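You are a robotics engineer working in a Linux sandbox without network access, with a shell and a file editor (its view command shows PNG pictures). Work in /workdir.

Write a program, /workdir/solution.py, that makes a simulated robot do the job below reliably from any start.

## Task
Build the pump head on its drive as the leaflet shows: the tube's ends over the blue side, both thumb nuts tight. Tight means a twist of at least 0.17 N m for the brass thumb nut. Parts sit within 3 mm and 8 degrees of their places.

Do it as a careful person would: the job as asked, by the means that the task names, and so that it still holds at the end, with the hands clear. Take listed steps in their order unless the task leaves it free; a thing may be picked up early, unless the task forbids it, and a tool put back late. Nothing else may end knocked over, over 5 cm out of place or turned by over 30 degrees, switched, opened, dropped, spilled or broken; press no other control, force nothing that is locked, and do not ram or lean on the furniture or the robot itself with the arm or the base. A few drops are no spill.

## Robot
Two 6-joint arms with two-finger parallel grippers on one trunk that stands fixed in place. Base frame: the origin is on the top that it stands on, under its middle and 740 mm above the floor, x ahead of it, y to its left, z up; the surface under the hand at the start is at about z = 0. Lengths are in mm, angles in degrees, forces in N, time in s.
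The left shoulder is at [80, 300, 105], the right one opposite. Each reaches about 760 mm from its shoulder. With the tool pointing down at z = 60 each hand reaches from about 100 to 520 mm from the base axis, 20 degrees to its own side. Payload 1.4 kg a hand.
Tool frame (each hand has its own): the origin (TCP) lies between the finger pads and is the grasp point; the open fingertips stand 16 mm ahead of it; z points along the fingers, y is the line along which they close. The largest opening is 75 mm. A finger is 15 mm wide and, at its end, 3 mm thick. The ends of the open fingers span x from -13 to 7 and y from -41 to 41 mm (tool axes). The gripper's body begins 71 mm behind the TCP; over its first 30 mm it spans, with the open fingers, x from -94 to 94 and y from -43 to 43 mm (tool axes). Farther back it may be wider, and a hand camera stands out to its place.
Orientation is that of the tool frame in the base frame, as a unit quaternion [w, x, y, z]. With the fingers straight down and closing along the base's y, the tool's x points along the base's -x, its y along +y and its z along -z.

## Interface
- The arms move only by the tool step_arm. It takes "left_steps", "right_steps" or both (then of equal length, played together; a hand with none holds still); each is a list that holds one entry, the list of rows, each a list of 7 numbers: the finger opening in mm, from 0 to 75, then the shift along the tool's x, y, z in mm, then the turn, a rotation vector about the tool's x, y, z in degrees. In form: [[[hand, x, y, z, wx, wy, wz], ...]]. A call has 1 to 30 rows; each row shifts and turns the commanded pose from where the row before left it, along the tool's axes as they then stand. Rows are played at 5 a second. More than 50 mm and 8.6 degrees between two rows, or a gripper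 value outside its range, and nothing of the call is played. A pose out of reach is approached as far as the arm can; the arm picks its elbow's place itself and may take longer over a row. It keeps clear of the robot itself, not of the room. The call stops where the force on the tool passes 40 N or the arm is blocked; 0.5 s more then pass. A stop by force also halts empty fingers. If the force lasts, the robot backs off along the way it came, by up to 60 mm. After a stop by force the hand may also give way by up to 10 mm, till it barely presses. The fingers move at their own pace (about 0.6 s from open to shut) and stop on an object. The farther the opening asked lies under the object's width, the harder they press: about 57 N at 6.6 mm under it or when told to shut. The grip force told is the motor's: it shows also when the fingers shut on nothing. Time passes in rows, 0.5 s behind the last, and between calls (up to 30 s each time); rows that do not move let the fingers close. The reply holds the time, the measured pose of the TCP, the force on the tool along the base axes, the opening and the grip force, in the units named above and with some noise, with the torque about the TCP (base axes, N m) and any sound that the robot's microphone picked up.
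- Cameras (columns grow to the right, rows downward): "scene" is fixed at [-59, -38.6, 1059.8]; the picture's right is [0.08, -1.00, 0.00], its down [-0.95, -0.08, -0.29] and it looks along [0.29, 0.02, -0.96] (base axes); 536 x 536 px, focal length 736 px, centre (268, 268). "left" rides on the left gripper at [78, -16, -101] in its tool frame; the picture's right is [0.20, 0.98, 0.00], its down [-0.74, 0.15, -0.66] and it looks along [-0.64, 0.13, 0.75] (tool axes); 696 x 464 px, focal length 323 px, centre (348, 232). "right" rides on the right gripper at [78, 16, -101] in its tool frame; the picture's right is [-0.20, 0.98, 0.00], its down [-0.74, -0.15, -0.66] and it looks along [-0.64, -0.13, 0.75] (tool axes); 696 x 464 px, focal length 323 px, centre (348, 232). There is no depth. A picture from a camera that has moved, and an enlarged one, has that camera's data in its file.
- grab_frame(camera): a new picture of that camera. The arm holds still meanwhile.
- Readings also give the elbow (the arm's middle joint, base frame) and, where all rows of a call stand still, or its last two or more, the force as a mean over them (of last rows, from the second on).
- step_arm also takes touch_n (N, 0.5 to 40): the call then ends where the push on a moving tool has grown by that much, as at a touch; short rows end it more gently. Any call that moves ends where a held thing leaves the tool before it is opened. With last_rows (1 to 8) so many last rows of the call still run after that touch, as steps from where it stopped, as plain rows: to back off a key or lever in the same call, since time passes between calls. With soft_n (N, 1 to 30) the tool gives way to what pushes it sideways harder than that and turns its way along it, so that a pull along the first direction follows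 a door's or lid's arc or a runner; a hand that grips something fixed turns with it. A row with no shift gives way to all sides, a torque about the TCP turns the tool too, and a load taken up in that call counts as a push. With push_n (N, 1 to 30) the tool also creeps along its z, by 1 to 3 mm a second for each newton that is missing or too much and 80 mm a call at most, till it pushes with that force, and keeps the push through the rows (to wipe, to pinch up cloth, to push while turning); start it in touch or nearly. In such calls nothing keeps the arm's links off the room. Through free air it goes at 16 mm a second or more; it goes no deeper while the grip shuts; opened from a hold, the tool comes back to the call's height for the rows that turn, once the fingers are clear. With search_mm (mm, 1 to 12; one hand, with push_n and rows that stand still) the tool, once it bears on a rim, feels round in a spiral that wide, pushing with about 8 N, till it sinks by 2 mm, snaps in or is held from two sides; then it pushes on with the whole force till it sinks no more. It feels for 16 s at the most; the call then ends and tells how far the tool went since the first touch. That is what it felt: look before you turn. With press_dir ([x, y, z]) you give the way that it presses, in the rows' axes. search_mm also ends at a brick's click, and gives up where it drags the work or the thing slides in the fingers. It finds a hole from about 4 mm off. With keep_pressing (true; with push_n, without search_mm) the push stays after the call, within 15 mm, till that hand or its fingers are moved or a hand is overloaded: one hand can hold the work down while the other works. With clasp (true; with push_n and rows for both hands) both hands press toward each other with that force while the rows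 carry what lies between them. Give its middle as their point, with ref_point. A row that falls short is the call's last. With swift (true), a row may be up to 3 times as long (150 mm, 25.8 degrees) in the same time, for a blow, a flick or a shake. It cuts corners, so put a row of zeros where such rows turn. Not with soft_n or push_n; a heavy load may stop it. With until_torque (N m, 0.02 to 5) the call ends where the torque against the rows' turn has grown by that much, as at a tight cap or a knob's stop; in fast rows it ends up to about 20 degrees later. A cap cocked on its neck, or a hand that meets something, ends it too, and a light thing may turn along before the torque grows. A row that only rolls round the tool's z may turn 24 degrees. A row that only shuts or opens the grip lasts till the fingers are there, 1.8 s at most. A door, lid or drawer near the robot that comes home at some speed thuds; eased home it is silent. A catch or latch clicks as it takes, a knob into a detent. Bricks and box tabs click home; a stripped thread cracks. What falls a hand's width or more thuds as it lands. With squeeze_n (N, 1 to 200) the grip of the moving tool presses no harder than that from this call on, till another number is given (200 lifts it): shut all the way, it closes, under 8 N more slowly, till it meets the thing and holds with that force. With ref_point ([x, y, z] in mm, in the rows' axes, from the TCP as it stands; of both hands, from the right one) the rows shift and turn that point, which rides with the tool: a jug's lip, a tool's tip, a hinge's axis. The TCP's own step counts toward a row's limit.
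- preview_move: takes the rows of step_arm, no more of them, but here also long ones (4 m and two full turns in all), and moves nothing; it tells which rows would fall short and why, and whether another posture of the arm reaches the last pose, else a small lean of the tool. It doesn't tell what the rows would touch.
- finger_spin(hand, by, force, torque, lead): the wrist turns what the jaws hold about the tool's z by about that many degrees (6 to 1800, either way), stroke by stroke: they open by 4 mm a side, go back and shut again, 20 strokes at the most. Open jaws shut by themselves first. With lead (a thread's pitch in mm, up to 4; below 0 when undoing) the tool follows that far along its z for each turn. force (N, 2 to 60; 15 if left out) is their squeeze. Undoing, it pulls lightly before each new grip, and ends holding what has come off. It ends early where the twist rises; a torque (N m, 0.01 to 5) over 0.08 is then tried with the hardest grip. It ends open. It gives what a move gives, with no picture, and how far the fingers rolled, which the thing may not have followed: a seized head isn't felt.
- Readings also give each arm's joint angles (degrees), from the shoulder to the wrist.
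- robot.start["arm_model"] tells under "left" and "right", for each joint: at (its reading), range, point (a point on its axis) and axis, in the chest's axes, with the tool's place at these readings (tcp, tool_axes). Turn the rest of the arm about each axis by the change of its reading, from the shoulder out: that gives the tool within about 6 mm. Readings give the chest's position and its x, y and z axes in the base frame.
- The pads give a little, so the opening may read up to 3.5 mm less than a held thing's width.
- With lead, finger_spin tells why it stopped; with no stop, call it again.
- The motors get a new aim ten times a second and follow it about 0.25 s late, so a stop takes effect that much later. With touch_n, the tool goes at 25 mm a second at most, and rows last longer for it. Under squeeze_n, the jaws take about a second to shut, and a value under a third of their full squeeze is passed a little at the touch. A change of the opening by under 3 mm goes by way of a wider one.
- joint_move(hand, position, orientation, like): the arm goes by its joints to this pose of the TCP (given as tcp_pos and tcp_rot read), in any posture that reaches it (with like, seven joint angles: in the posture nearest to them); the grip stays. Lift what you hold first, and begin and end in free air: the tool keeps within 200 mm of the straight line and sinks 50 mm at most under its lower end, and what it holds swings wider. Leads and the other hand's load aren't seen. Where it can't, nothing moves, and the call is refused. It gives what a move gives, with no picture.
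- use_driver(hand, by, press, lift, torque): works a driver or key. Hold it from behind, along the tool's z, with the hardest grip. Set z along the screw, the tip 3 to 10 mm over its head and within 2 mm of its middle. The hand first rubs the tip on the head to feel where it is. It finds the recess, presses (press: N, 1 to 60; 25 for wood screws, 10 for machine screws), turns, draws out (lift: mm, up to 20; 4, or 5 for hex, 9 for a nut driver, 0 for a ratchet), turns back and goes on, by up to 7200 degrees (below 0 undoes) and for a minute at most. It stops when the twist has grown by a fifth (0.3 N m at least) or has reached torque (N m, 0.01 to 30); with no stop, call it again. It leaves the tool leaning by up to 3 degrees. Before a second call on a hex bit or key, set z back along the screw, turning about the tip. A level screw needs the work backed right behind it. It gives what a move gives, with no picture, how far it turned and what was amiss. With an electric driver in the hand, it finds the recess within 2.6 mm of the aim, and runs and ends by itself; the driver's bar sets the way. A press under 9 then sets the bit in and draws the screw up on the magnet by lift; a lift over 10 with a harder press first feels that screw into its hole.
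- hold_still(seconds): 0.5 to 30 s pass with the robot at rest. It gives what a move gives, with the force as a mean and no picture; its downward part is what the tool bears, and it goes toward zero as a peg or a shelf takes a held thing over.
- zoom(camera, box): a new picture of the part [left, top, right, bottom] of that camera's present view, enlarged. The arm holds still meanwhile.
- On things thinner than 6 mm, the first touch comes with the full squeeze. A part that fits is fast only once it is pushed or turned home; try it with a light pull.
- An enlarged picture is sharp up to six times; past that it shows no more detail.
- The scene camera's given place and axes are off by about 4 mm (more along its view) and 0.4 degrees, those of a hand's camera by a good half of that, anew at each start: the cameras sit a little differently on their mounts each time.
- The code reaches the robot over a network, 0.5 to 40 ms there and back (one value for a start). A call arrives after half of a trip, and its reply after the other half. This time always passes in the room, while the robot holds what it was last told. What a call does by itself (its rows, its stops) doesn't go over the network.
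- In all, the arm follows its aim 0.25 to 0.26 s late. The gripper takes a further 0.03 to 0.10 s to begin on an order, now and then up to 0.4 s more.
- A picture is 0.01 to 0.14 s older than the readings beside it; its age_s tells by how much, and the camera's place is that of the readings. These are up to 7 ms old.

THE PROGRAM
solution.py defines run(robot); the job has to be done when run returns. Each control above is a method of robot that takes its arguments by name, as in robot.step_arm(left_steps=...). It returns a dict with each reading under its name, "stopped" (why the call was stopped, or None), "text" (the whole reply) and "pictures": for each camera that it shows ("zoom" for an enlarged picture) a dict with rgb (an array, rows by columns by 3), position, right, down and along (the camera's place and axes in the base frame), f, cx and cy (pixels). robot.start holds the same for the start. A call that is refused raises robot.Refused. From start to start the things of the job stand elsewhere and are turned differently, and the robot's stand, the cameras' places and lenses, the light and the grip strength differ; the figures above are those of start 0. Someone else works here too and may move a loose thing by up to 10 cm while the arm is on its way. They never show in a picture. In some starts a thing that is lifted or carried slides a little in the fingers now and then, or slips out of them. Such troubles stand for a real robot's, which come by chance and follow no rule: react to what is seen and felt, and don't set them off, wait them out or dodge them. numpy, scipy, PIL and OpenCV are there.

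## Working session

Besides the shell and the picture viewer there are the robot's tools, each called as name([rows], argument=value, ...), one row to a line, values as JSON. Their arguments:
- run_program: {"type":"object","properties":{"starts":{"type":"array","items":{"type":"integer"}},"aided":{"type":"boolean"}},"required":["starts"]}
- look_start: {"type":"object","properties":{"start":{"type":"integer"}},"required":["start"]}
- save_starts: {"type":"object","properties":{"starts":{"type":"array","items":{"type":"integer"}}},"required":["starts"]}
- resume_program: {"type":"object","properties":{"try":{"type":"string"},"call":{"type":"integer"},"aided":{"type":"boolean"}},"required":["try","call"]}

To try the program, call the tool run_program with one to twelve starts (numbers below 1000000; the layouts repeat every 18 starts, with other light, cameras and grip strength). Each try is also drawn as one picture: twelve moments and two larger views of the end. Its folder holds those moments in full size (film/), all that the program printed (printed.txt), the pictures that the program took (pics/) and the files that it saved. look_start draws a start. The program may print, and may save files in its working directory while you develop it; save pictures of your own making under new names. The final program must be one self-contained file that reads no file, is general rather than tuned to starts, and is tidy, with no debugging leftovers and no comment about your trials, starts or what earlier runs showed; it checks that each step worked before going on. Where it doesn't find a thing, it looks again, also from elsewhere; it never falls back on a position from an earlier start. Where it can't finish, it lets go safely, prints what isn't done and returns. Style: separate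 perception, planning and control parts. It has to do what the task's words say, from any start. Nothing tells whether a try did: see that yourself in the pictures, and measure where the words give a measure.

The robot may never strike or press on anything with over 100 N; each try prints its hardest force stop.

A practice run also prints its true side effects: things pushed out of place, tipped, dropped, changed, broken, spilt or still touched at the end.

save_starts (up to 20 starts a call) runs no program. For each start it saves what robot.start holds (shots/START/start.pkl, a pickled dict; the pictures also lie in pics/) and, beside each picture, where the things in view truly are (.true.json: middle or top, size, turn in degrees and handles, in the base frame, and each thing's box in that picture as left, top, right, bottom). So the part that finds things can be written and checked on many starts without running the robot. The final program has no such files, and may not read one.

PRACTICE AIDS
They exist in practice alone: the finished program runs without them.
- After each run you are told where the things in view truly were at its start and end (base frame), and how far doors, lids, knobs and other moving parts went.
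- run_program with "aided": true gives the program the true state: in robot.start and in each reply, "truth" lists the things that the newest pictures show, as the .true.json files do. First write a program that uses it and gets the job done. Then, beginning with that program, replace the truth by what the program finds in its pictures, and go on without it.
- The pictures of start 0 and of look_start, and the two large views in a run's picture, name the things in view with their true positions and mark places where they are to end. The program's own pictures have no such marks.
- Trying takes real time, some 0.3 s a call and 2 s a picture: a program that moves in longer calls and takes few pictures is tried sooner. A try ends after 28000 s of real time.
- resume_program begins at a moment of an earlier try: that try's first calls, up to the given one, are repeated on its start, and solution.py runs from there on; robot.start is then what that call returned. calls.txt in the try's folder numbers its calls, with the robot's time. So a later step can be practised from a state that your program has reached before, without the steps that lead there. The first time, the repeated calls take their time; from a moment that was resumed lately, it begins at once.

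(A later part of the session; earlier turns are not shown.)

```bash
cd /workdir; cat src/a_geom.py src/b_shapes.py src/c_models.py
```

```text
import copy
import functools
import itertools
import math

import cv2
import numpy as np
from scipy.spatial import ConvexHull, KDTree
from scipy.spatial.transform import Rotation

HANDS = ("left", "right")
UP = np.array([0.0, 0.0, 1.0])


def unit(v):
    v = np.asarray(v, float)
    return v / np.maximum(np.linalg.norm(v, axis=-1, keepdims=True), 1e-12)


def first(items):
    return items[0]


def wrap(angle, period=360.0):
    return (angle + period / 2) % period - period / 2


def rot(vector_deg):
    return cv2.Rodrigues(np.radians(np.asarray(vector_deg, float)))[0]


def rotvec(matrix):
    return Rotation.from_matrix(matrix[:3, :3]).as_rotvec(degrees=True)


def pose(position=(0, 0, 0), rotation=None, yaw=0.0):
    out = np.eye(4)
    out[:3, :3] = rot([0, 0, yaw]) if rotation is None else rotation
    out[:3, 3] = position
    return out


def inv(frame):
    turn = frame[:3, :3].T
    return pose(-turn @ frame[:3, 3], turn)


def apply(frame, points):
    return np.asarray(points, float) @ frame[:3, :3].T + frame[:3, 3]


def shifted(frame, shift):
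    out = np.array(frame)
    out[..., :3, 3] += shift
    return out


def turned(frame, vector_deg, pivot):
    turn = rot(vector_deg)
    return pose(pivot - turn @ pivot, turn) @ frame


def yaw_of(frame):
    return math.degrees(math.atan2(frame[1, 0] - frame[0, 1], frame[0, 0] + frame[1, 1]))


def tilt_of(frame):
    return math.degrees(math.acos(np.clip(frame[2, 2], -1, 1)))


def tool_down(heading, lean=0.0):
    """Fingers down, the hand camera looking along the heading; a lean swings the fingertips that way."""
    return rot([0, 0, heading]) @ rot([0, 180 - lean, 0])


class Kinematics:
    """Closed-form kinematics of one arm; the bias is how far its joints truly stand from their readings."""

    def __init__(self, model, chest):
        keep = [0, 1, 3, 4, 5, 6]
        self.at = np.array(model["at"])[keep]
        self.limits = np.array(model["range"])[keep]
        self.points = np.array(model["point"])[keep] + chest
        self.axes = unit(np.array(model["axis"])[keep])
        u, _, vt = np.linalg.svd(np.array(model["tool_axes"]).T)
        self.tool = pose(np.array(model["tcp"]) + chest, u @ vt)
        self.side = -np.sign(self.axes[0, 2])
        self.bias = np.zeros(6)
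        square = np.array([0, 0, 90, 90, 90, 0.0])
        tool, points, _ = self.chain(square)
        self.base = points[0, :2]
        self.shoulder = points[1] - [*self.base, 0]
        self.upper = points[2, 2] - points[1, 2]
        fore = points[3] - points[2]
        self.fore = math.hypot(fore[0], fore[2])
        self.crank = math.atan2(fore[0], fore[2])
        self.link = points[3, 2] - points[4, 2]
        self.wrist = apply(inv(tool), [points[5, 0], points[5, 1], points[4, 2]])

    def chain(self, joints):
        """Tool pose, and a point and direction for each joint's axis."""
        frame, points, axes = np.eye(4), [], []
        for point, axis, turn in zip(self.points, self.axes, joints + self.bias - self.at):
            points.append(apply(frame, point))
            axes.append(frame[:3, :3] @ axis)
            matrix = rot(axis * turn)
            frame = frame @ pose(point - matrix @ point, matrix)
        return frame @ self.tool, np.array(points), np.array(axes)

    def forward(self, joints):
        return self.chain(joints)[0]

    def jacobian(self, joints):
        """Shift (mm) and turn (degrees) of the tool for one degree of each joint."""
        tool, points, axes = self.chain(joints)
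        return np.vstack([np.radians(np.cross(axes, tool[:3, 3] - points)).T, axes.T])

    def inverse(self, frames):
        """Joint angles for one pose or a stack of poses; not-a-number where it is too far."""
        x, z = frames[..., :3, 0], frames[..., :3, 2]
        wrist = frames[..., :3, :3] @ self.wrist + frames[..., :3, 3] - [*self.base, 0]
        azimuth = np.arctan2(wrist[..., 1], wrist[..., 0])
        c, s = np.cos(azimuth), np.sin(azimuth)
        out, across = np.stack([c, s, 0 * c], -1), np.stack([-s, c, 0 * c], -1)
        pitch = np.arctan2((z * out).sum(-1), z[..., 2]) % (2 * np.pi)
        swing = np.arcsin(np.clip((z * across).sum(-1), -1, 1))
        r = np.hypot(wrist[..., 0], wrist[..., 1]) - self.shoulder[0] - self.link * np.sin(pitch)
        h = wrist[..., 2] - self.shoulder[2] - self.link * np.cos(pitch)
        with np.errstate(invalid="ignore"):
            bend = np.arccos((r * r + h * h - self.upper ** 2 - self.fore ** 2) / (2 * self.upper * self.fore))
        lift = np.arctan2(r, h) - np.arctan2(self.fore * np.sin(bend), self.upper + self.fore * np.cos(bend))
        elbow = bend - self.crank + np.pi / 2
        normal = out * np.cos(pitch)[..., None] - UP * np.sin(pitch)[..., None]
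        roll = np.arctan2((np.cross(normal, x) * z).sum(-1), (normal * x).sum(-1))
        return np.degrees(np.stack([-self.side * azimuth, lift, elbow, pitch - lift - elbow,
                                    np.pi / 2 + self.side * swing, -self.side * roll], -1)) - self.bias

    def margin(self, joints):
        """Degrees to the nearest joint limit or to a stretched elbow; negative where out of reach."""
        low = np.maximum(self.limits[:, 0], [-150, -90, 24, -90, 0, -180])
        room = np.minimum(joints - low, self.limits[:, 1] - joints).min(-1)
        return np.nan_to_num(room, nan=-90.0)


# ---------------------------------------------------------------- shapes

def around(radius, z, centre=(0, 0), start=0.0, end=360.0, count=16):
    angles = np.radians(np.linspace(start, end, count, endpoint=end - start < 360))
    return np.stack([centre[0] + radius * np.cos(angles), centre[1] + radius * np.sin(angles),
                     np.full(count, float(z))], -1)


def cylinder(radius, low, high, centre=(0, 0), count=16):
    return np.vstack([around(radius, z, centre, count=count) for z in (low, high)])


def block(xs, ys, zs):
    return np.array([[x, y, z] for x in xs for y in ys for z in zs], float)


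class Solid:
    """A union of convex pieces, each given by its corners."""

    def __init__(self, pieces):
        self.pieces = [np.asarray(piece, float) for piece in pieces]
        planes = [np.unique(ConvexHull(piece).equations.round(5), axis=0) for piece in self.pieces]
        self.starts = np.cumsum([0] + [len(p) for p in planes[:-1]])
        self.planes = np.vstack(planes)
        corners = np.vstack(self.pieces)
        self.low, self.high = corners.min(0), corners.max(0)

    def distance(self, points, reach=40.0):
        """Signed distance of points, never too large, and cut off at the reach."""
        out = np.full(points.shape[:-1], reach)
        near = ((points > self.low - reach) & (points < self.high + reach)).all(-1)
        if near.any():
            heights = points[near] @ self.planes[:, :3].T + self.planes[:, 3]
            out[near] = np.minimum(np.maximum.reduceat(heights, self.starts, 1).min(1), reach)
        return out

    def gaps(self, points, reach):
        """For each piece, the distance of the nearest point, cut off at the reach."""
        near = points[((points > self.low - reach) & (points < self.high + reach)).all(-1)]
        heights = near @ self.planes[:, :3].T + self.planes[:, 3]
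        return np.maximum.reduceat(heights, self.starts, 1).min(0, initial=reach)

    def hides(self, points, eye, grown):
        """Which points the solid, grown by so many millimetres, hides from the eye."""
        height = points @ self.planes[:, :3].T + self.planes[:, 3] - grown
        rate = (eye - points) @ self.planes[:, :3].T
        cross = -height / np.where(np.abs(rate) < 1e-9, 1e-9, rate)
        enter = np.maximum.reduceat(np.where(rate <= -1e-9, cross, 0.0), self.starts, 1)
        leave = np.minimum.reduceat(np.where(rate > -1e-9, cross, 1.0), self.starts, 1)
        return (np.maximum(enter, 0) < np.minimum(leave, 1)).any(1)

    def cloud(self, step):
        """Points on the surface, about a step apart."""
        points = []
        for piece in self.pieces:
            for triangle in piece[ConvexHull(piece).simplices]:
                n = int(np.linalg.norm(triangle - np.roll(triangle, 1, 0), axis=1).max() / step * 1.5) + 1
                i, j = np.triu_indices(n + 1)
                points.append(np.stack([i, j - i, n - j], 1) @ triangle / n)
        points = np.vstack(self.pieces + points)
        return points[np.unique(np.floor(points / step), axis=0, return_index=True)[1]]


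# What an edge looks like: the colour mix that is higher on its inner side. ANY takes every step in colour.
ANY = (0.0, 0.0, 0.0)
LIGHT = (0.33, 0.34, 0.33)
DARK = (-0.33, -0.34, -0.33)
RED = (0.7, -0.35, -0.35)
GREEN = (-0.7, 0.8, -0.1)
BLUE = (-0.8, 0.0, 0.5)
WARM = (1.0, 0.0, -1.0)


class Edge:
    """A fixed edge: points along it, and at each the way toward its outer side."""

    def __init__(self, points, tangents, outward, look, weight, sunk=0.0):
        self.points, self.tangents, self.outward = np.broadcast_arrays(points, unit(tangents), outward)
        self.look, self.weight, self.sunk = look, weight, sunk

    def seen_from(self, eye):
        return self.points, self.tangents, self.outward


class Outline(Edge):
    """Where the view grazes a round rod; for a rounded corner, only on the quarter that faces the given way."""

    def __init__(self, start, end, radius, look, weight=1.0, facing=None, step=2.0):
        axis = line(start, end, UP, look, weight, step)
        super().__init__(axis.points, axis.tangents, axis.outward, look, weight)
        self.radius, self.facing = radius, facing

    def seen_from(self, eye):
        axis = self.tangents[0]
        toward = eye - self.points[0]
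        toward = toward - axis * (toward @ axis)
        sine = min(self.radius / max(np.linalg.norm(toward), 1e-6), 1.0)
        normals = [unit(toward) * sine + side * math.sqrt(1 - sine * sine) * np.cross(axis, unit(toward))
                   for side in (1, -1)]
        normals = [n for n in normals if sine < 0.9 and (self.facing is None or n @ unit(self.facing) > 0.7)]
        outward = np.repeat(np.reshape(normals, (-1, 3)), len(self.points), 0)
        points = np.tile(self.points, (len(normals), 1)) + self.radius * outward
        return points, np.broadcast_to(axis, points.shape), outward


class Raised:
    """An edge of a part that stands so high on the thing that carries it."""

    def __init__(self, edge, height, weight):
        self.edge, self.shift = edge, UP * height
        self.look, self.weight, self.sunk = edge.look, edge.weight * weight, edge.sunk

    def seen_from(self, eye):
        points, tangents, outward = self.edge.seen_from(eye - self.shift)
        return points + self.shift, tangents, outward


def line(start, end, outward, look, weight=1.0, step=2.0):
    start, end = np.array(start, float), np.array(end, float)
    count = max(3, int(np.linalg.norm(end - start) / step))
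    share = (np.arange(count)[:, None] + 0.5) / count
    return Edge(start + share * (end - start), end - start, np.array(outward, float), look, weight)


def ring(radius, z, look, centre=(0, 0), weight=1.0, start=0.0, end=360.0, step=2.0, sunk=0.0):
    count = max(20, int(radius * math.radians(end - start) / step))
    points = around(radius, z, centre, start, end, count)
    outward = unit(points - [*centre, z])
    return Edge(points, np.cross(UP, outward), outward, look, weight, sunk)


def polygon(corners, look, weight=1.0, step=2.0, trim=0.5):
    """The sides of a level polygon whose corners run counterclockwise."""
    corners = np.array(corners, float)
    return [line(a + trim * unit(b - a), b - trim * unit(b - a), np.cross(unit(b - a), UP), look, weight, step)
            for a, b in zip(corners, np.roll(corners, -1, 0))]


def knurl(root, tip, z, look, weight=1.0, teeth=20, foot=6.5, crest=2.3):
    """The toothed outline of a knurled rim; foot and crest are a tooth's half widths in degrees."""
    corners = np.array([around(r, z, start=360 * i / teeth + a, end=360 * i / teeth + a, count=1)[0] for i in range(teeth)
                        for r, a in ((root, -foot), (tip, -crest), (tip, crest), (root, foot))])
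    sides = np.roll(corners, -1, 0) - corners
    return Edge(corners + sides / 2, sides, np.cross(unit(sides), UP), look, weight)


def rectangle(x0, x1, y0, y1, z):
    return [[x0, y0, z], [x1, y0, z], [x1, y1, z], [x0, y1, z]]


def upright(radius, low, high, look, centre=(0, 0), weight=1.0, step=2.0):
    return Outline([*centre, low], [*centre, high], radius, look, weight, step=step)


class Model:
    """A thing's shape in its own frame (origin under its middle), with the edges that a camera can follow."""

    def __init__(self, name, pieces, edges, period=360.0, height=None):
        self.name, self.solid, self.edges, self.period = name, Solid(pieces), edges, period
        self.height = height or self.solid.high[2]
        self.corners = np.vstack(pieces)
        self.radius = np.linalg.norm(self.corners[:, :2], axis=1).max()

    def cloud(self):
        return self.solid.cloud(max(6.0, self.radius / 6))


DECK = 58.0
STUD_TOP = DECK + 46
STUDS = [(-54.0, 0.0), (54.0, 0.0)]
PINS = [tuple(p[:2]) for p in around(18.0, 0, start=90, end=450, count=3)]


def triangle(radius, z):
    return around(radius, z, start=90, end=450, count=3)


def drive_model():
    edges = polygon(rectangle(-70, 70, -57.1, -47.1, DECK + 0.1), BLUE, 1.5)
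    corners = np.array(rectangle(-70.5, 70.5, -55.4, 55.4, DECK - 4.5))
    for a, b in zip(corners, np.roll(corners, -1, 0)):
        edges.append(Outline(a, b, 4.5, ANY, facing=np.cross(unit(b - a), UP) + UP, step=3.0))
        edges.append(Outline(a, [*a[:2], 8], 4.5, ANY, 0.5, facing=np.sign(a * [1, 1, 0]), step=3.0))
    for centre in STUDS:
        edges += [upright(3, DECK + 4, STUD_TOP - 2, ANY, centre, step=1.5), ring(2.05, STUD_TOP, ANY, centre, 0.3)]
    edges += polygon(triangle(6.9, DECK + 7.5), ANY, 0.3, trim=1.5)
    body = np.vstack([block((-74.5, 74.5), (-59.5, 59.5), (0, DECK - 4)), block((-71, 71), (-56, 56), (0, DECK))])
    shaft = np.vstack([triangle(7.5, DECK), triangle(6.5, DECK + 7)])
    return Model("drive", [body, shaft] + [cylinder(3, DECK, STUD_TOP - 1, c, 8) for c in STUDS], edges)


def rotor_model():
    edges = [ring(25, 7.6, ANY), ring(25, 0.5, DARK), upright(25, 0.5, 7.5, DARK)]
    edges += polygon(triangle(8.66, 8), ANY, step=1.0)
    for centre in PINS:
        edges += [upright(3, 10, 28, ANY, centre, step=1.5), ring(1.8, 31, ANY, centre, 0.4)]
    return Model("rotor", [cylinder(25, 0, 7.7)] + [cylinder(3, 8, 29.5, c, 8) for c in PINS], edges, 120.0, 31.0)


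def roller_model():
    edges = [ring(9.53, 15.4, ANY, weight=0.8, step=1.0), ring(9.0, 16, ANY, step=1.0),
             ring(9.53, 0.55, ANY, weight=0.5, step=1.0), upright(9.53, 1, 15, ANY, step=1.0),
             ring(3.28, 14.8, ANY, weight=0.8, step=0.7, sunk=1.0), ring(4.35, 16, ANY, weight=0.5, step=0.7)]
    return Model("roller", [np.vstack([cylinder(9.5, 0, 15.4), around(9.0, 16)])], edges, 0.0)


def disc_model():
    edges = [ring(25, 7.5, RED), ring(25, 0.45, RED), upright(25, 0.5, 7.5, RED)]
    for centre in PINS:
        edges += [ring(3.4, 7, ANY, centre, sunk=1.3), ring(4.45, 8, ANY, centre, 0.4)]
    return Model("disc", [cylinder(25, 0, 7.6)], edges, 120.0, 8.0)


def track_model():
    arc = dict(start=-40.0, end=220.0)
    edges = [ring(44.6, 34, ANY, **arc), ring(32.5, 34, ANY, **arc), ring(44.6, 0, GREEN, weight=0.5, **arc)]
    for angle in arc.values():
        a, b = (around(r, 34, start=angle, end=angle, count=1)[0] for r in (33.5, 43.5))
        edges.append(line(a, b, (0, -1, 0), ANY))
    for centre in STUDS:
        edges += [ring(10, 34, ANY, centre), ring(3.4, 34, DARK, centre), upright(10, 1, 33, ANY, centre, 0.5)]
    steps = np.linspace(*arc.values(), 14)
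    pieces = [np.vstack([around(r, z, start=a, end=b, count=2) for r in (33, 44.6) for z in (0, 34)])
              for a, b in zip(steps, steps[1:])]
    pieces += [cylinder(10, 0, 34, c, 12) for c in STUDS]
    pieces += [block((x - 4, x + 4), (-59, -22), (12, 20)) for x in (-27, 27)]
    return Model("track", pieces, edges)


def cover_model():
    edges = [side for z in (0, 5) for side in polygon(rectangle(-66, 66, -40, 40, z), ANY, step=3.0, trim=5)]
    edges += [ring(10, 21.5, ANY, step=1.5), ring(10, 11, DARK, step=1.5), upright(10, 11, 21.5, DARK)]
    edges += [ring(3.5, 5, ANY, centre, 0.5) for centre in STUDS]
    return Model("cover", [block((-66, 66), (-40, 40), (0, 5)), cylinder(10, 10, 22)], edges, 180.0, 23.0)


def nut_model():
    edges = [knurl(11.4, 12.5, 15, ANY), knurl(11.4, 12.5, 4, ANY, 0.5), ring(3.3, 15, ANY, weight=0.4, step=0.7)]
    return Model("nut", [cylinder(11.8, 4, 15), cylinder(7, 0, 4, count=8)], edges, 18.0)


def board_model(name, x, y, pieces, edges):
    edges = edges + polygon(rectangle(-x, x, -y, y, 6), ANY, 0.5, step=5.0, trim=10)
    edges += polygon(rectangle(-x, x, -y, y, 0), DARK, step=5.0, trim=10)
    return Model(name, [block((-x, x), (-y, y), (0, 6))] + pieces, edges)


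def rotor_board_model():
    stands, pegs = [(-48, 33), (48, 33)], [(-55, -43), (0, -43), (55, -43)]
    return board_model("rotor board", 95, 80, [cylinder(20, 6, 14, c, 12) for c in stands]
                       + [cylinder(3, 6, 15, c, 6) for c in pegs],
                       [ring(20, 14, ANY, c, 0.3, step=5.0) for c in stands] + [ring(2.5, 15, LIGHT, c, 0.2) for c in pegs])


def housing_board_model():
    return board_model("housing board", 100, 125, [block((x - 4, x + 4), (40, 110), (6, 16)) for x in (-30, 30)],
                       [side for x in (-30, 30) for side in polygon(rectangle(x - 4, x + 4, 40, 110, 16), ANY, 0.3, 4.0)])


def leaflet_model():
    corners = np.array([[-210, -96, 0], [210, -96, 0], [210, 50, 265], [-210, 50, 265]], float)
    edges = [line(a, b, a + b - 2 * corners.mean(0), look, step=6.0)
             for a, b, look in zip(corners, np.roll(corners, -1, 0), (LIGHT, ANY, ANY, ANY))]
    return Model("leaflet", [np.vstack([corners, block((-210, 210), (96,), (0,))])], edges)


def fingertips_model():
    edges = []
    for s in (1, -1):
        y = 37.5 * s
        edges += [line((6, y, 16), (-3.3, y, 16), UP, DARK, step=0.8), line((-5.3, y, 14.9), (-22.3, y, -5), (-1, 0, 0), DARK),
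                  line((7, y + 0.5 * s, 16), (7, y + 2.3 * s, 16), UP, DARK),
                  line((7, y + 2.97 * s, 14.9), (7, y + 6.26 * s, -4.9), (0, s, 0), DARK, step=1.5)]
    return Model("fingertips", [block((-30, -29), (-1, 1), (-70, -69))], edges, height=1.0)


FINGERTIPS, BOARDS = fingertips_model(), (rotor_board_model(), housing_board_model())
DRIVE, ROTOR, ROLLER, DISC = drive_model(), rotor_model(), roller_model(), disc_model()
TRACK, COVER, NUT = track_model(), cover_model(), nut_model()
DRIVE_WITH_TRACK = Model("drive", DRIVE.solid.pieces + [piece + UP * DECK for piece in TRACK.solid.pieces],
                         DRIVE.edges + [Raised(edge, DECK, 0.7) for edge in TRACK.edges], height=DRIVE.height)
PARTS = (ROTOR, ROLLER, DISC, TRACK, COVER, NUT)
KNOB = Solid(COVER.solid.pieces[1:])
LEAFLET = leaflet_model()


def finger_pieces(side, opening):
    """A finger as stacked wedges; each level is its z, how far it reaches back along x, and its thickness."""
    levels = [(16, -4.5, 2.9), (-6, -23.5, 6.6), (-35, -52, 20), (-50, -98, 26), (-70, -98, 26)]
    rims = [block((back, 7), (side * opening / 2, side * (opening / 2 + thick)), (z,)) for z, back, thick in levels]
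    return [np.vstack(pair) for pair in zip(rims, rims[1:])]


@functools.lru_cache(maxsize=None)
def hand_solid(opening):
    return Solid(finger_pieces(1, opening) + finger_pieces(-1, opening)
                 + [block((-94, 7), (-43, 43), (-86, -60)), cylinder(30, -200, -86, (-44, 0), 8)])


class Thing:
    """A model at its place in the base frame."""

    def __init__(self, model, frame):
        self.model, self.frame = model, frame
        self.mounted = False

    @property
    def corners(self):
        return apply(self.frame, self.model.corners)

    @property
    def middle(self):
        return apply(self.frame, UP * self.model.height / 2)

    @property
    def lying(self):
        return tilt_of(self.frame) > 45

    @property
    def screen(self):
        return KNOB if self.model is COVER else self.model.solid, self.frame, 0.3

    def distance(self, point, reach=40.0):
        return self.model.solid.distance(apply(inv(self.frame), [point]), reach)[0]

    def repeats(self, other):
        """Whether the two are of one kind and take up the same room."""
        return self.model is other.model and np.linalg.norm(self.middle - other.middle) < 1.5 * self.model.radius

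    def may_be(self, other, view):
        """Whether the two are alike and lie on nearly one line of sight."""
        alike = self.model is other.model or {self.model, other.model} == set(BOARDS)
        aside = np.linalg.norm(np.cross(other.middle - self.middle, unit(self.middle - view.eye)))
        return alike and aside < min(self.model.radius, 60) + 8 * view.doubt
```

```bash
cd /workdir; cat src/d_fit.py src/e_find.py
```

```text
# ---------------------------------------------------------------- perception: pictures and model fitting

class View:
    """A picture with its camera, whose axes may be off by the doubt, in degrees."""

    def __init__(self, picture, balance=(1.0, 1.0, 1.0), frame=None, doubt=0.5):
        self.rgb = np.asarray(picture["rgb"], np.float32) * np.float32(balance)
        if frame is None:
            u, _, vt = np.linalg.svd(np.array([picture[k] for k in ("right", "down", "along")], float).T)
            frame = pose(picture["position"], u @ vt)
        self.frame, self.doubt = frame, doubt
        self.f, self.centre = picture["f"], np.array([picture["cx"], picture["cy"]])
        self.size = np.array(self.rgb.shape[1::-1])
        self.smoothed = {}

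    @property
    def eye(self):
        return self.frame[:3, 3]

    def project(self, points):
        local = apply(inv(self.frame), points)
        return self.centre + self.f * local[..., :2] / np.maximum(local[..., 2:], 1e-3)

    def on_level(self, pixels, z):
        """Where the rays through the pixels meet the level plane at height z."""
        flat = (np.asarray(pixels, float) - self.centre) / self.f
        rays = np.concatenate([flat, np.ones_like(flat[..., :1])], -1) @ self.frame[:3, :3].T
        return self.eye + rays * (z - self.eye[2]) / np.minimum(rays[..., 2:], -1e-3)

    def scale(self, point):
        """Pixels to a millimetre at a point."""
        return self.f / max((point - self.eye) @ self.frame[:3, 2], 1.0)

    def contains(self, pixels, border=0.0):
        return ((pixels > border) & (pixels < self.size - border)).all(-1)

    def cropped(self, points, border, scale):
        """The part of the picture around the points, shrunk to so many pixels a millimetre at the most."""
        pixels, here = self.project(points), self.scale(points.mean(0))
        low = np.clip(pixels.min(0) - border * here, 0, self.size - 16).astype(int)
        high = np.clip(pixels.max(0) + border * here, low + 16, self.size).astype(int)
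        step = max(1, round(here / scale))
        w, h = (high - low) // step
        rgb = self.rgb[low[1]:low[1] + h * step, low[0]:low[0] + w * step]
        cx, cy = (self.centre - low) / step
        return View(dict(rgb=cv2.resize(rgb, (w, h), interpolation=cv2.INTER_AREA), f=self.f / step, cx=cx, cy=cy), frame=self.frame)

    def sample(self, pixels, blur=0.7):
        if blur not in self.smoothed:
            self.smoothed[blur] = cv2.GaussianBlur(self.rgb, (0, 0), blur)
        grid = (pixels - 0.5).astype(np.float32).reshape(pixels.shape[0], -1, 2)
        found = cv2.remap(self.smoothed[blur], grid, None, cv2.INTER_LINEAR, borderMode=cv2.BORDER_REPLICATE)
        return found.reshape(*pixels.shape[:-1], 3)


def screened(points, eye, screens, extra=0.0):
    """Which points are hidden from the eye; a screen is a solid, its pose, and by how much it is taken larger."""
    hidden = np.zeros(len(points), bool)
    for solid, place, grown in screens:
        hidden |= solid.hides(apply(inv(place), points), apply(inv(place), eye), grown + extra)
    return hidden


class Samples:
    """The points on a model's edges that one view shows, with the edges' normals in the picture."""

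    def __init__(self, view, model, frame, screens=()):
        eye = apply(inv(frame), view.eye)
        seen = [edge.seen_from(eye) for edge in model.edges]
        group = np.concatenate([np.full(len(s[0]), i) for i, s in enumerate(seen)])
        points, tangents, outward = (np.vstack(column) for column in zip(*seen))
        world = apply(frame, points)
        pixels = view.project(world)
        sunk = np.array([edge.sunk for edge in model.edges])[group, None]
        facing = ~model.solid.hides(points + sunk * UP, eye, -0.35)
        shown = view.contains(pixels, 3) & facing & ~screened(world, view.eye, screens)
        self.share = shown.sum() / max(facing.sum(), 1)
        self.points, self.group, self.pixels = points[shown], group[shown], pixels[shown]
        along = unit(view.project(apply(frame, self.points + 0.1 * tangents[shown])) - self.pixels)
        out = view.project(apply(frame, self.points + 0.1 * outward[shown])) - self.pixels
        self.normals = along[:, ::-1] * [1, -1]
        self.normals *= np.where((self.normals * out).sum(1) < 0, -1, 1)[:, None]
        self.looks = np.array([edge.look for edge in model.edges])[self.group]
        self.weights = np.array([edge.weight for edge in model.edges])[self.group]

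    def thinned(self, cell):
        """The weights, lowered where many samples fall into one cell of the picture."""
        _, cells, counts = np.unique(np.floor(self.pixels / cell) @ [1, 1e4], return_inverse=True, return_counts=True)
        return self.weights * np.minimum(2 / counts[cells], 1)


def edge_strength(change, looks):
    """How well a change of colour, taken outward across edges, agrees with their looks."""
    grey = change.mean(-1, keepdims=True)
    anyway = np.sqrt(grey[..., 0] ** 2 + 2 * ((change - grey) ** 2).sum(-1))
    return np.where(looks.any(-1), -(change * looks).sum(-1), anyway)


def find_edges(view, samples, reach):
    """For each sample, the offset in pixels of the best edge within reach, and how clear that edge is."""
    pitch = max(0.5, reach / 12)
    offsets = np.arange(-math.ceil(reach / pitch) - 2, math.ceil(reach / pitch) + 3) * pitch
    along = samples.normals[:, ::-1] * [1, -1]
    grid = (samples.pixels[:, None, None] + offsets[:, None, None] * samples.normals[:, None, None]
            + np.array([-1.5, 0, 1.5])[:, None] * max(1.0, pitch) * along[:, None, None])
    profile = view.sample(grid, max(0.7, round(pitch * 2) / 2)).mean(2)
    change = (profile[:, 2:] - profile[:, :-2]) / (2 * pitch) * max(1.0, pitch)
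    strength = edge_strength(change, samples.looks[:, None])
    before, middle, after = strength[:, :-2], strength[:, 1:-1], strength[:, 2:]
    offsets = offsets[2:-2]
    merit = np.sqrt(np.maximum(middle, 0)) * (middle >= before) * (middle > after) * np.exp(-0.7 * (offsets / reach) ** 2)
    rows, best = np.arange(len(merit)), merit.argmax(1)
    a, b, c = before[rows, best], middle[rows, best], after[rows, best]
    clear = np.clip((b - 0.8) / 3.0, 0, 1) * (merit[rows, best] > 0)
    return offsets[best] + pitch * np.clip(0.5 * (a - c) / np.minimum(a - 2 * b + c, -1e-6), -1, 1), clear


def nudged(frame, step, pivot):
    """The frame shifted and turned about a pivot, by six numbers in its own axes."""
    turn = rot(step[3:])
    return frame @ pose(pivot + step[:3] - turn @ pivot, turn)


def offset_between(frame, other, pivot):
    relative = inv(frame) @ other
    return np.concatenate([apply(relative, pivot) - pivot, rotvec(relative)])


def slopes(view, frame, samples, pivot):
    """Pixels that each sample moves along its normal for a millimetre or degree of the model."""
    to_camera = inv(view.frame) @ frame
    local = apply(to_camera, samples.points)
    pull = np.concatenate([samples.normals, -(samples.normals * local[:, :2]).sum(1, keepdims=True) / local[:, 2:]], 1)
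    pull = (pull * view.f / local[:, 2:]) @ to_camera[:3, :3]
    return np.hstack([pull, np.radians(np.cross(samples.points - pivot, pull))])


class Fit:
    """A model's pose; the share tells how much of it is in view, the score how much of that was found there."""

    def __init__(self, frame, score=0.0, share=0.0):
        self.frame, self.score, self.share = frame, score, share

    def __lt__(self, other):
        return self.score < other.score


def support(slope, weights, hit):
    """The share of the edges that were found, halfway between its mean and its value in the worst direction."""
    across = unit(slope)
    found, expected = (across.T @ (across * w[:, None]) + np.eye(2) * pad for w, pad in ((weights * hit, 1), (weights, 2)))
    return (np.linalg.eigvals(np.linalg.solve(expected, found)).real.min() + (hit * weights).sum() / weights.sum()) / 2


def refine(view, model, frame, spread, reach, screens=()):
    """Pulls a model onto the edges within reach of it; spread is how far each way it is likely to lie off."""
    fit, pivot = Fit(frame), UP * model.height * 0.6
    stiffness = np.diag(1.0 / np.square(spread))
    for reach in [reach * 0.6 ** i for i in range(12) if reach * 0.6 ** i > 0.3] + [0.3, 0.3]:
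        samples = Samples(view, model, fit.frame, screens)
        if not len(samples.points):
            return Fit(frame)
        scale = view.scale(apply(fit.frame, pivot))
        span, noise = max(reach * scale, 2.0), max(0.12 * scale, 0.8)
        offsets, clear = find_edges(view, samples, span)
        slope = slopes(view, fit.frame, samples, pivot)
        drift, step = offset_between(frame, fit.frame, pivot), np.zeros(6)
        for _ in range(5):
            miss = offsets - slope @ step
            trust = samples.weights * clear / (1 + (3 * miss / span) ** 2) ** 2 / max(noise, span / 6) ** 2 / 4
            step = np.linalg.solve(slope.T @ (slope * trust[:, None]) + stiffness, slope.T @ (trust * offsets) - stiffness @ drift)
        hit = clear * (np.abs(offsets - slope @ step) < 1.5 * noise)
        fit = Fit(nudged(fit.frame, step, pivot), support(slope[:, :2], samples.thinned(2 * scale), hit), samples.share)
    return fit


def sweep(view, model, frames, reach, grain, screens, keep=4):
    """Slides the model across the picture from each of the poses, and gives the best few places."""
    pivot = UP * model.height * 0.6
    scale = view.scale(apply(frames[len(frames) // 2], pivot))
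    cell = max(1.0, scale * grain)
    small = cv2.resize(cv2.GaussianBlur(view.rgb, (0, 0), 0.6 * cell), None, fx=1 / cell, fy=1 / cell)
    n = int(reach * scale / cell) + 1
    gradient = np.stack([cv2.Sobel(small, -1, 1, 0), cv2.Sobel(small, -1, 0, 1)], -1) / 8
    norms = {look: np.hypot(*(edge_strength(gradient[..., i], np.array(look)) for i in (0, 1))) + 1.5
             for look in {edge.look for edge in model.edges}}
    maps, found = {}, []
    for frame in frames:
        samples = Samples(view, model, frame, screens)
        if len(samples.points) < 12:
            continue
        total = np.zeros((2 * n + 1, 2 * n + 1), np.float32)
        sectors = np.round(np.arctan2(samples.normals[:, 1], samples.normals[:, 0]) / (np.pi / 8)).astype(int) % 16
        alike = np.cos((sectors[:, None] - sectors) * np.pi / 8) ** 8 @ samples.weights
        weights = samples.thinned(2 * scale) * np.sqrt(alike.mean() / alike)
        for (x, y), sector, group, weight in zip((samples.pixels / cell).astype(int), sectors, samples.group, weights):
            look = model.edges[group].look
            if (look, sector) not in maps:
                across = gradient @ np.float32([math.cos(sector * np.pi / 8), math.sin(sector * np.pi / 8)])
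                agree = np.maximum(edge_strength(across, np.array(look)), 0) / norms[look]
                maps[look, sector] = np.pad(np.float32(agree ** 3), n + 1, constant_values=0.1)
            total += weight * maps[look, sector][y + 1:y + 2 * n + 2, x + 1:x + 2 * n + 2]
        total = cv2.GaussianBlur(total, (0, 0), 0.6) / (weights.sum() + 10)
        for y, x in np.argwhere((total == cv2.dilate(total, np.ones((5, 5)))) & (total > 0.8 * total.max())):
            shift = view.frame[:3, :2] @ (np.array([x - n, y - n]) * cell / view.scale(apply(frame, pivot)))
            found.append((total[y, x], shifted(frame, shift)))
    return sorted(found, key=lambda item: -item[0])[:keep]


def variants(frame, view, turns=(0,), depths=(0,)):
    """A pose turned about its own axis and shifted along the line of sight."""
    ray = unit(frame[:3, 3] - view.eye)
    return [shifted(frame @ pose(yaw=turn), ray * depth) for turn in turns for depth in depths]


def centred(frame, tool):
    """The pose of a round part put halfway between the fingers, with its y along theirs."""
    hold = inv(tool) @ frame
    axis = unit(hold[:3, 2] * [1, 0, 1])
    return tool @ pose(hold[:3, 3] * [1, 0, 1], np.column_stack([np.cross([0, 1, 0], axis), [0, 1, 0], axis]))


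def match(view, model, guesses, reach, spread, screens=()):
    """Finds a model within so many millimetres of any of the guessed poses."""
    grain = np.clip(model.radius / 16, 0.7, max(2.0, reach / 7))
    places = sweep(view, model, guesses, reach, grain, screens)
    fits = [refine(view, model, frame, spread, max(3.0, 1.5 * grain), screens) for _, frame in places]
    return max(fits, default=Fit(guesses[0]))


def hunt(view, model, guesses, reach, spread, screens, rounds=8):
    """Matches a model, and while the fit is poor, again from poses scattered round that fit or round the guesses."""
    best, dice, pivot = match(view, model, guesses, reach, spread, screens), np.random.default_rng(0), UP * model.height * 0.6
    for count in range(rounds):
        if best.score > 0.82 - 0.03 * count:
            break
        afresh = count % 2
        centres = dice.choice(guesses if afresh else [best.frame], 20)
        scattered = [nudged(centre, dice.normal(size=6) * spread * 0.7, pivot) for centre in centres]
        best = max(best, match(view, model, scattered, reach if afresh else min(reach, 20), spread, screens))
    return best


# ---------------------------------------------------------------- perception: finding things on the table

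class Clue:
    """How a kind of thing shows from afar: a patch of some colour at some height, set off from a ring around it.

    A fit is sought within reach of the patch, in turns a step apart, and is believed if it scores over sure.
    """

    def __init__(self, count, look, height, patch, surround, least, reach, step, sure):
        self.count, self.look, self.height, self.patch, self.surround = count, np.float32(look), height, patch, surround
        self.least, self.reach, self.step, self.sure = least, reach, step, sure


CLUES = {DRIVE: Clue(1, (1.1, 0.2, -1.0), DECK, (0, 50), (95, 115), 0.05, 30, 4, 0.65),
         BOARDS[1]: Clue(1, (-1.0, -0.3, 0.8), 6, (0, 95), None, 0.1, 60, 3, 0.66),
         BOARDS[0]: Clue(1, (-1.0, -0.3, 0.8), 6, (0, 75), None, 0.1, 60, 3, 0.66),
         TRACK: Clue(1, GREEN, 30, (25, 50), (70, 90), 0.05, 25, 6, 0.6),
         DISC: Clue(1, RED, 16, (0, 22), (34, 44), 0.15, 12, 15, 0.6),
         NUT: Clue(2, (0.3, 0.7, -1.0), 14, (0, 11), (18, 28), 0.14, 8, 9, 0.79),
         ROLLER: Clue(3, LIGHT, 16, (3.5, 9), (12, 22), 0.14, 7, 20, 0.79),
         ROTOR: Clue(1, (0, -0.2, -0.8), 10, (0, 22), (32, 42), 0.15, 14, 12, 0.66),
         COVER: Clue(1, DARK, 24, (0, 8), (17, 25), 0.25, 10, 4, 0.62)}


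def table_grid(xs, ys, cell, z):
    return np.stack(np.meshgrid(np.arange(*xs, cell), np.arange(*ys, cell), [z]), -1)[:, :, 0]


def in_sight(view, points, border=2.0):
    """Which points a view shows steeply enough to tell where they are."""
    rays = points - view.eye
    return view.contains(view.project(points), border) & ((rays ** 2).sum(-1) * math.radians(view.doubt) < -45 * rays[..., 2])


def commonest(colours):
    """The commonest among logarithmic colours that are neither dark nor far from grey."""
    tints = colours - colours.mean(1, keepdims=True)
    light = colours.mean(1) > np.percentile(colours.mean(1), 80) - 0.5
    centre = np.zeros(3)
    for width in (0.06, 0.04, 0.03, 0.02):
        weights = light * np.exp(-(((tints - centre) / width) ** 2).sum(1) / 2) + 1e-12
        centre = np.average(tints, 0, weights)
    return np.average(colours, 0, weights)


class TableMap:
    """A view laid out flat on the table, as the logarithm of each colour over the table's own."""

    CELL = 2.0

    def __init__(self, view, screens):
        self.view = view
        self.points = table_grid((-140, 700), (-690, 690), self.CELL, 15.0)
        self.shown = in_sight(view, self.points)
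        for screen in screens:
            self.blank(screen)
        self.colours = np.log(view.sample(view.project(self.points), 1.0).clip(0) + 12)
        if self.shown[::3, ::3].any():
            self.colours -= commonest(self.colours[::3, ::3][self.shown[::3, ::3]])

    def blank(self, screen):
        """Leaves out what a screen hides."""
        coarse = self.points[1::3, 1::3]
        hidden = screened(coarse.reshape(-1, 3), self.view.eye, [screen], 3.0).reshape(coarse.shape[:2])
        self.shown &= ~hidden.repeat(3, 0).repeat(3, 1)

    def mean_over(self, values, radii, sector=(0, 360)):
        """The mean of the shown values over a part of a ring around each cell, and the share of it that is shown."""
        n = int(radii[1] / self.CELL) + 1
        x, y = np.mgrid[-n:n + 1, -n:n + 1] * self.CELL
        kernel = np.float32((np.hypot(x, y) >= radii[0]) & (np.hypot(x, y) < radii[1])
                            & ((np.degrees(np.arctan2(y, x)) - sector[0]) % 360 < sector[1]))
        total, share = (cv2.filter2D(np.float32(v * self.shown), -1, kernel / kernel.sum()) for v in (values, 1))
        return total / np.maximum(share, 0.05), share

    def spots(self, clue):
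        """Places that answer to a clue, the best first."""
        values = self.colours @ clue.look
        answer, share = self.mean_over(values, clue.patch)
        if clue.surround:
            sides = np.sort([self.mean_over(values, clue.surround, (start, 45))[0] for start in range(0, 360, 45)], 0)
            answer = answer - sides[-2]
        answer = answer * np.clip(share * 2.5 - 1, 0, 1)
        size = int(clue.patch[1] / self.CELL) | 1
        peaks = (answer == cv2.dilate(answer, np.ones((size, size)))) & (answer > clue.least)
        return self.view.on_level(self.view.project(self.points[peaks][np.argsort(-answer[peaks])]), clue.height)

    def clutter(self):
        """Points on whatever is not bare table."""
        grey = self.colours.mean(-1)
        odd = self.shown & ((np.ptp(self.colours, axis=-1) > 0.16) | (grey > 0.28))
        return self.points[::4, ::4][cv2.erode(np.uint8(odd), np.ones((5, 5)))[::4, ::4] > 0]


def resting(view, model, spot, things):
    """The poses in which a model may rest so that its patch shows at a spot."""
    clue, floor = CLUES[model], 0.0
    for level in (6.0, 14.0) if model in PARTS else ():
        under = view.on_level(view.project(spot), level + clue.height - 4) * [1, 1, 0] + UP * (level - 1)
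        if any(thing.model in BOARDS and thing.distance(under) < 0 for thing in things):
            floor = level
    place = view.on_level(view.project(spot), clue.height + floor) * [1, 1, 0] + UP * floor
    poses = [pose(place, yaw=yaw) for yaw in np.arange(0, max(model.period, 1), clue.step)]
    if model in (ROLLER, NUT):
        lying = pose([-model.height / 2, 0, model.radius], rot([0, 90, 0]))
        poses += [pose(place, yaw=yaw) @ lying for yaw in range(0, 360, 15)]
    return poses


def examine(view, model, poses, reach, screens):
    """Fits a model that rests near one of the poses; what is hidden of it counts against the fit."""
    places = np.array([frame[:3, 3] for frame in poses])
    crop = view.cropped(np.vstack([places, places + UP * model.height]), model.radius * 1.3 + reach + 10,
                        25 / model.radius ** 0.7)
    tilt = 5.0 if model in PARTS else view.doubt
    spread = [6, 6, 2 + 2 * view.doubt, tilt, tilt, 8]
    fit = match(crop, model, poses, reach, spread, screens)
    if reach > 20:
        level = pose(view.on_level(view.project(fit.frame[:3, 3]), poses[0][2, 3]), yaw=yaw_of(fit.frame))
        fit = max(fit, match(crop, model, variants(level, view, (-3, 0, 3)), reach / 3, spread, screens))
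    return Fit(fit.frame, fit.score * min(fit.share / 0.6, 1), fit.share)


def find_leaflet(view, screens):
    """The leaflet stands somewhere on the far side of the table and faces the robot."""
    poses = [pose([x, y, 0], yaw=yaw) for x in range(500, 720, 50) for y in range(-350, 351, 50) for yaw in range(-114, -65, 4)]
    fit = examine(view, LEAFLET, poses, 45, screens)
    return [Thing(LEAFLET, fit.frame)] if fit.score > 0.7 else []


def candidates(table, model, things, screens):
    """Fits of a model at the places that answer to its clue, as (fit, model)."""
    clue, view = CLUES[model], table.view
    spots = table.spots(clue)[:missing(model, things) + (7 if clue.surround else 2)] if missing(model, things) else []
    return [(examine(view, model, resting(view, model, spot, things), clue.reach, screens), model) for spot in spots]


def missing(model, things):
    return max(CLUES[model].count - sum(thing.model is model for thing in things), 0)


def scan(view, known, screens, shunned=()):
    """Finds in a view the things that are neither known nor shunned; gives the sure ones and the doubtful ones."""
    things = known + ([] if any(thing.model is LEAFLET for thing in known) else find_leaflet(view, screens))
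    screens = screens + [thing.screen for thing in things if thing.model not in BOARDS]
    table, doubtful = TableMap(view, screens), []
    for rivals in ((DRIVE,), BOARDS, (TRACK,), (DISC,), (NUT,), (ROLLER,), (ROTOR,), (COVER,)):
        found = [candidate for model in rivals for candidate in candidates(table, model, things, screens)]
        for fit, model in sorted(found, key=first, reverse=True):
            thing = Thing(model, fit.frame)
            if not missing(model, things) or any(thing.may_be(other, view) for other in [*things, *doubtful, *shunned]):
                continue
            if fit.score > CLUES[model].sure:
                things.append(thing)
                if model not in BOARDS:
                    screens.append(thing.screen)
                    table.blank(thing.screen)
            elif fit.score > CLUES[model].sure - 0.15:
                doubtful.append(thing)
    return things[len(known):], doubtful
```

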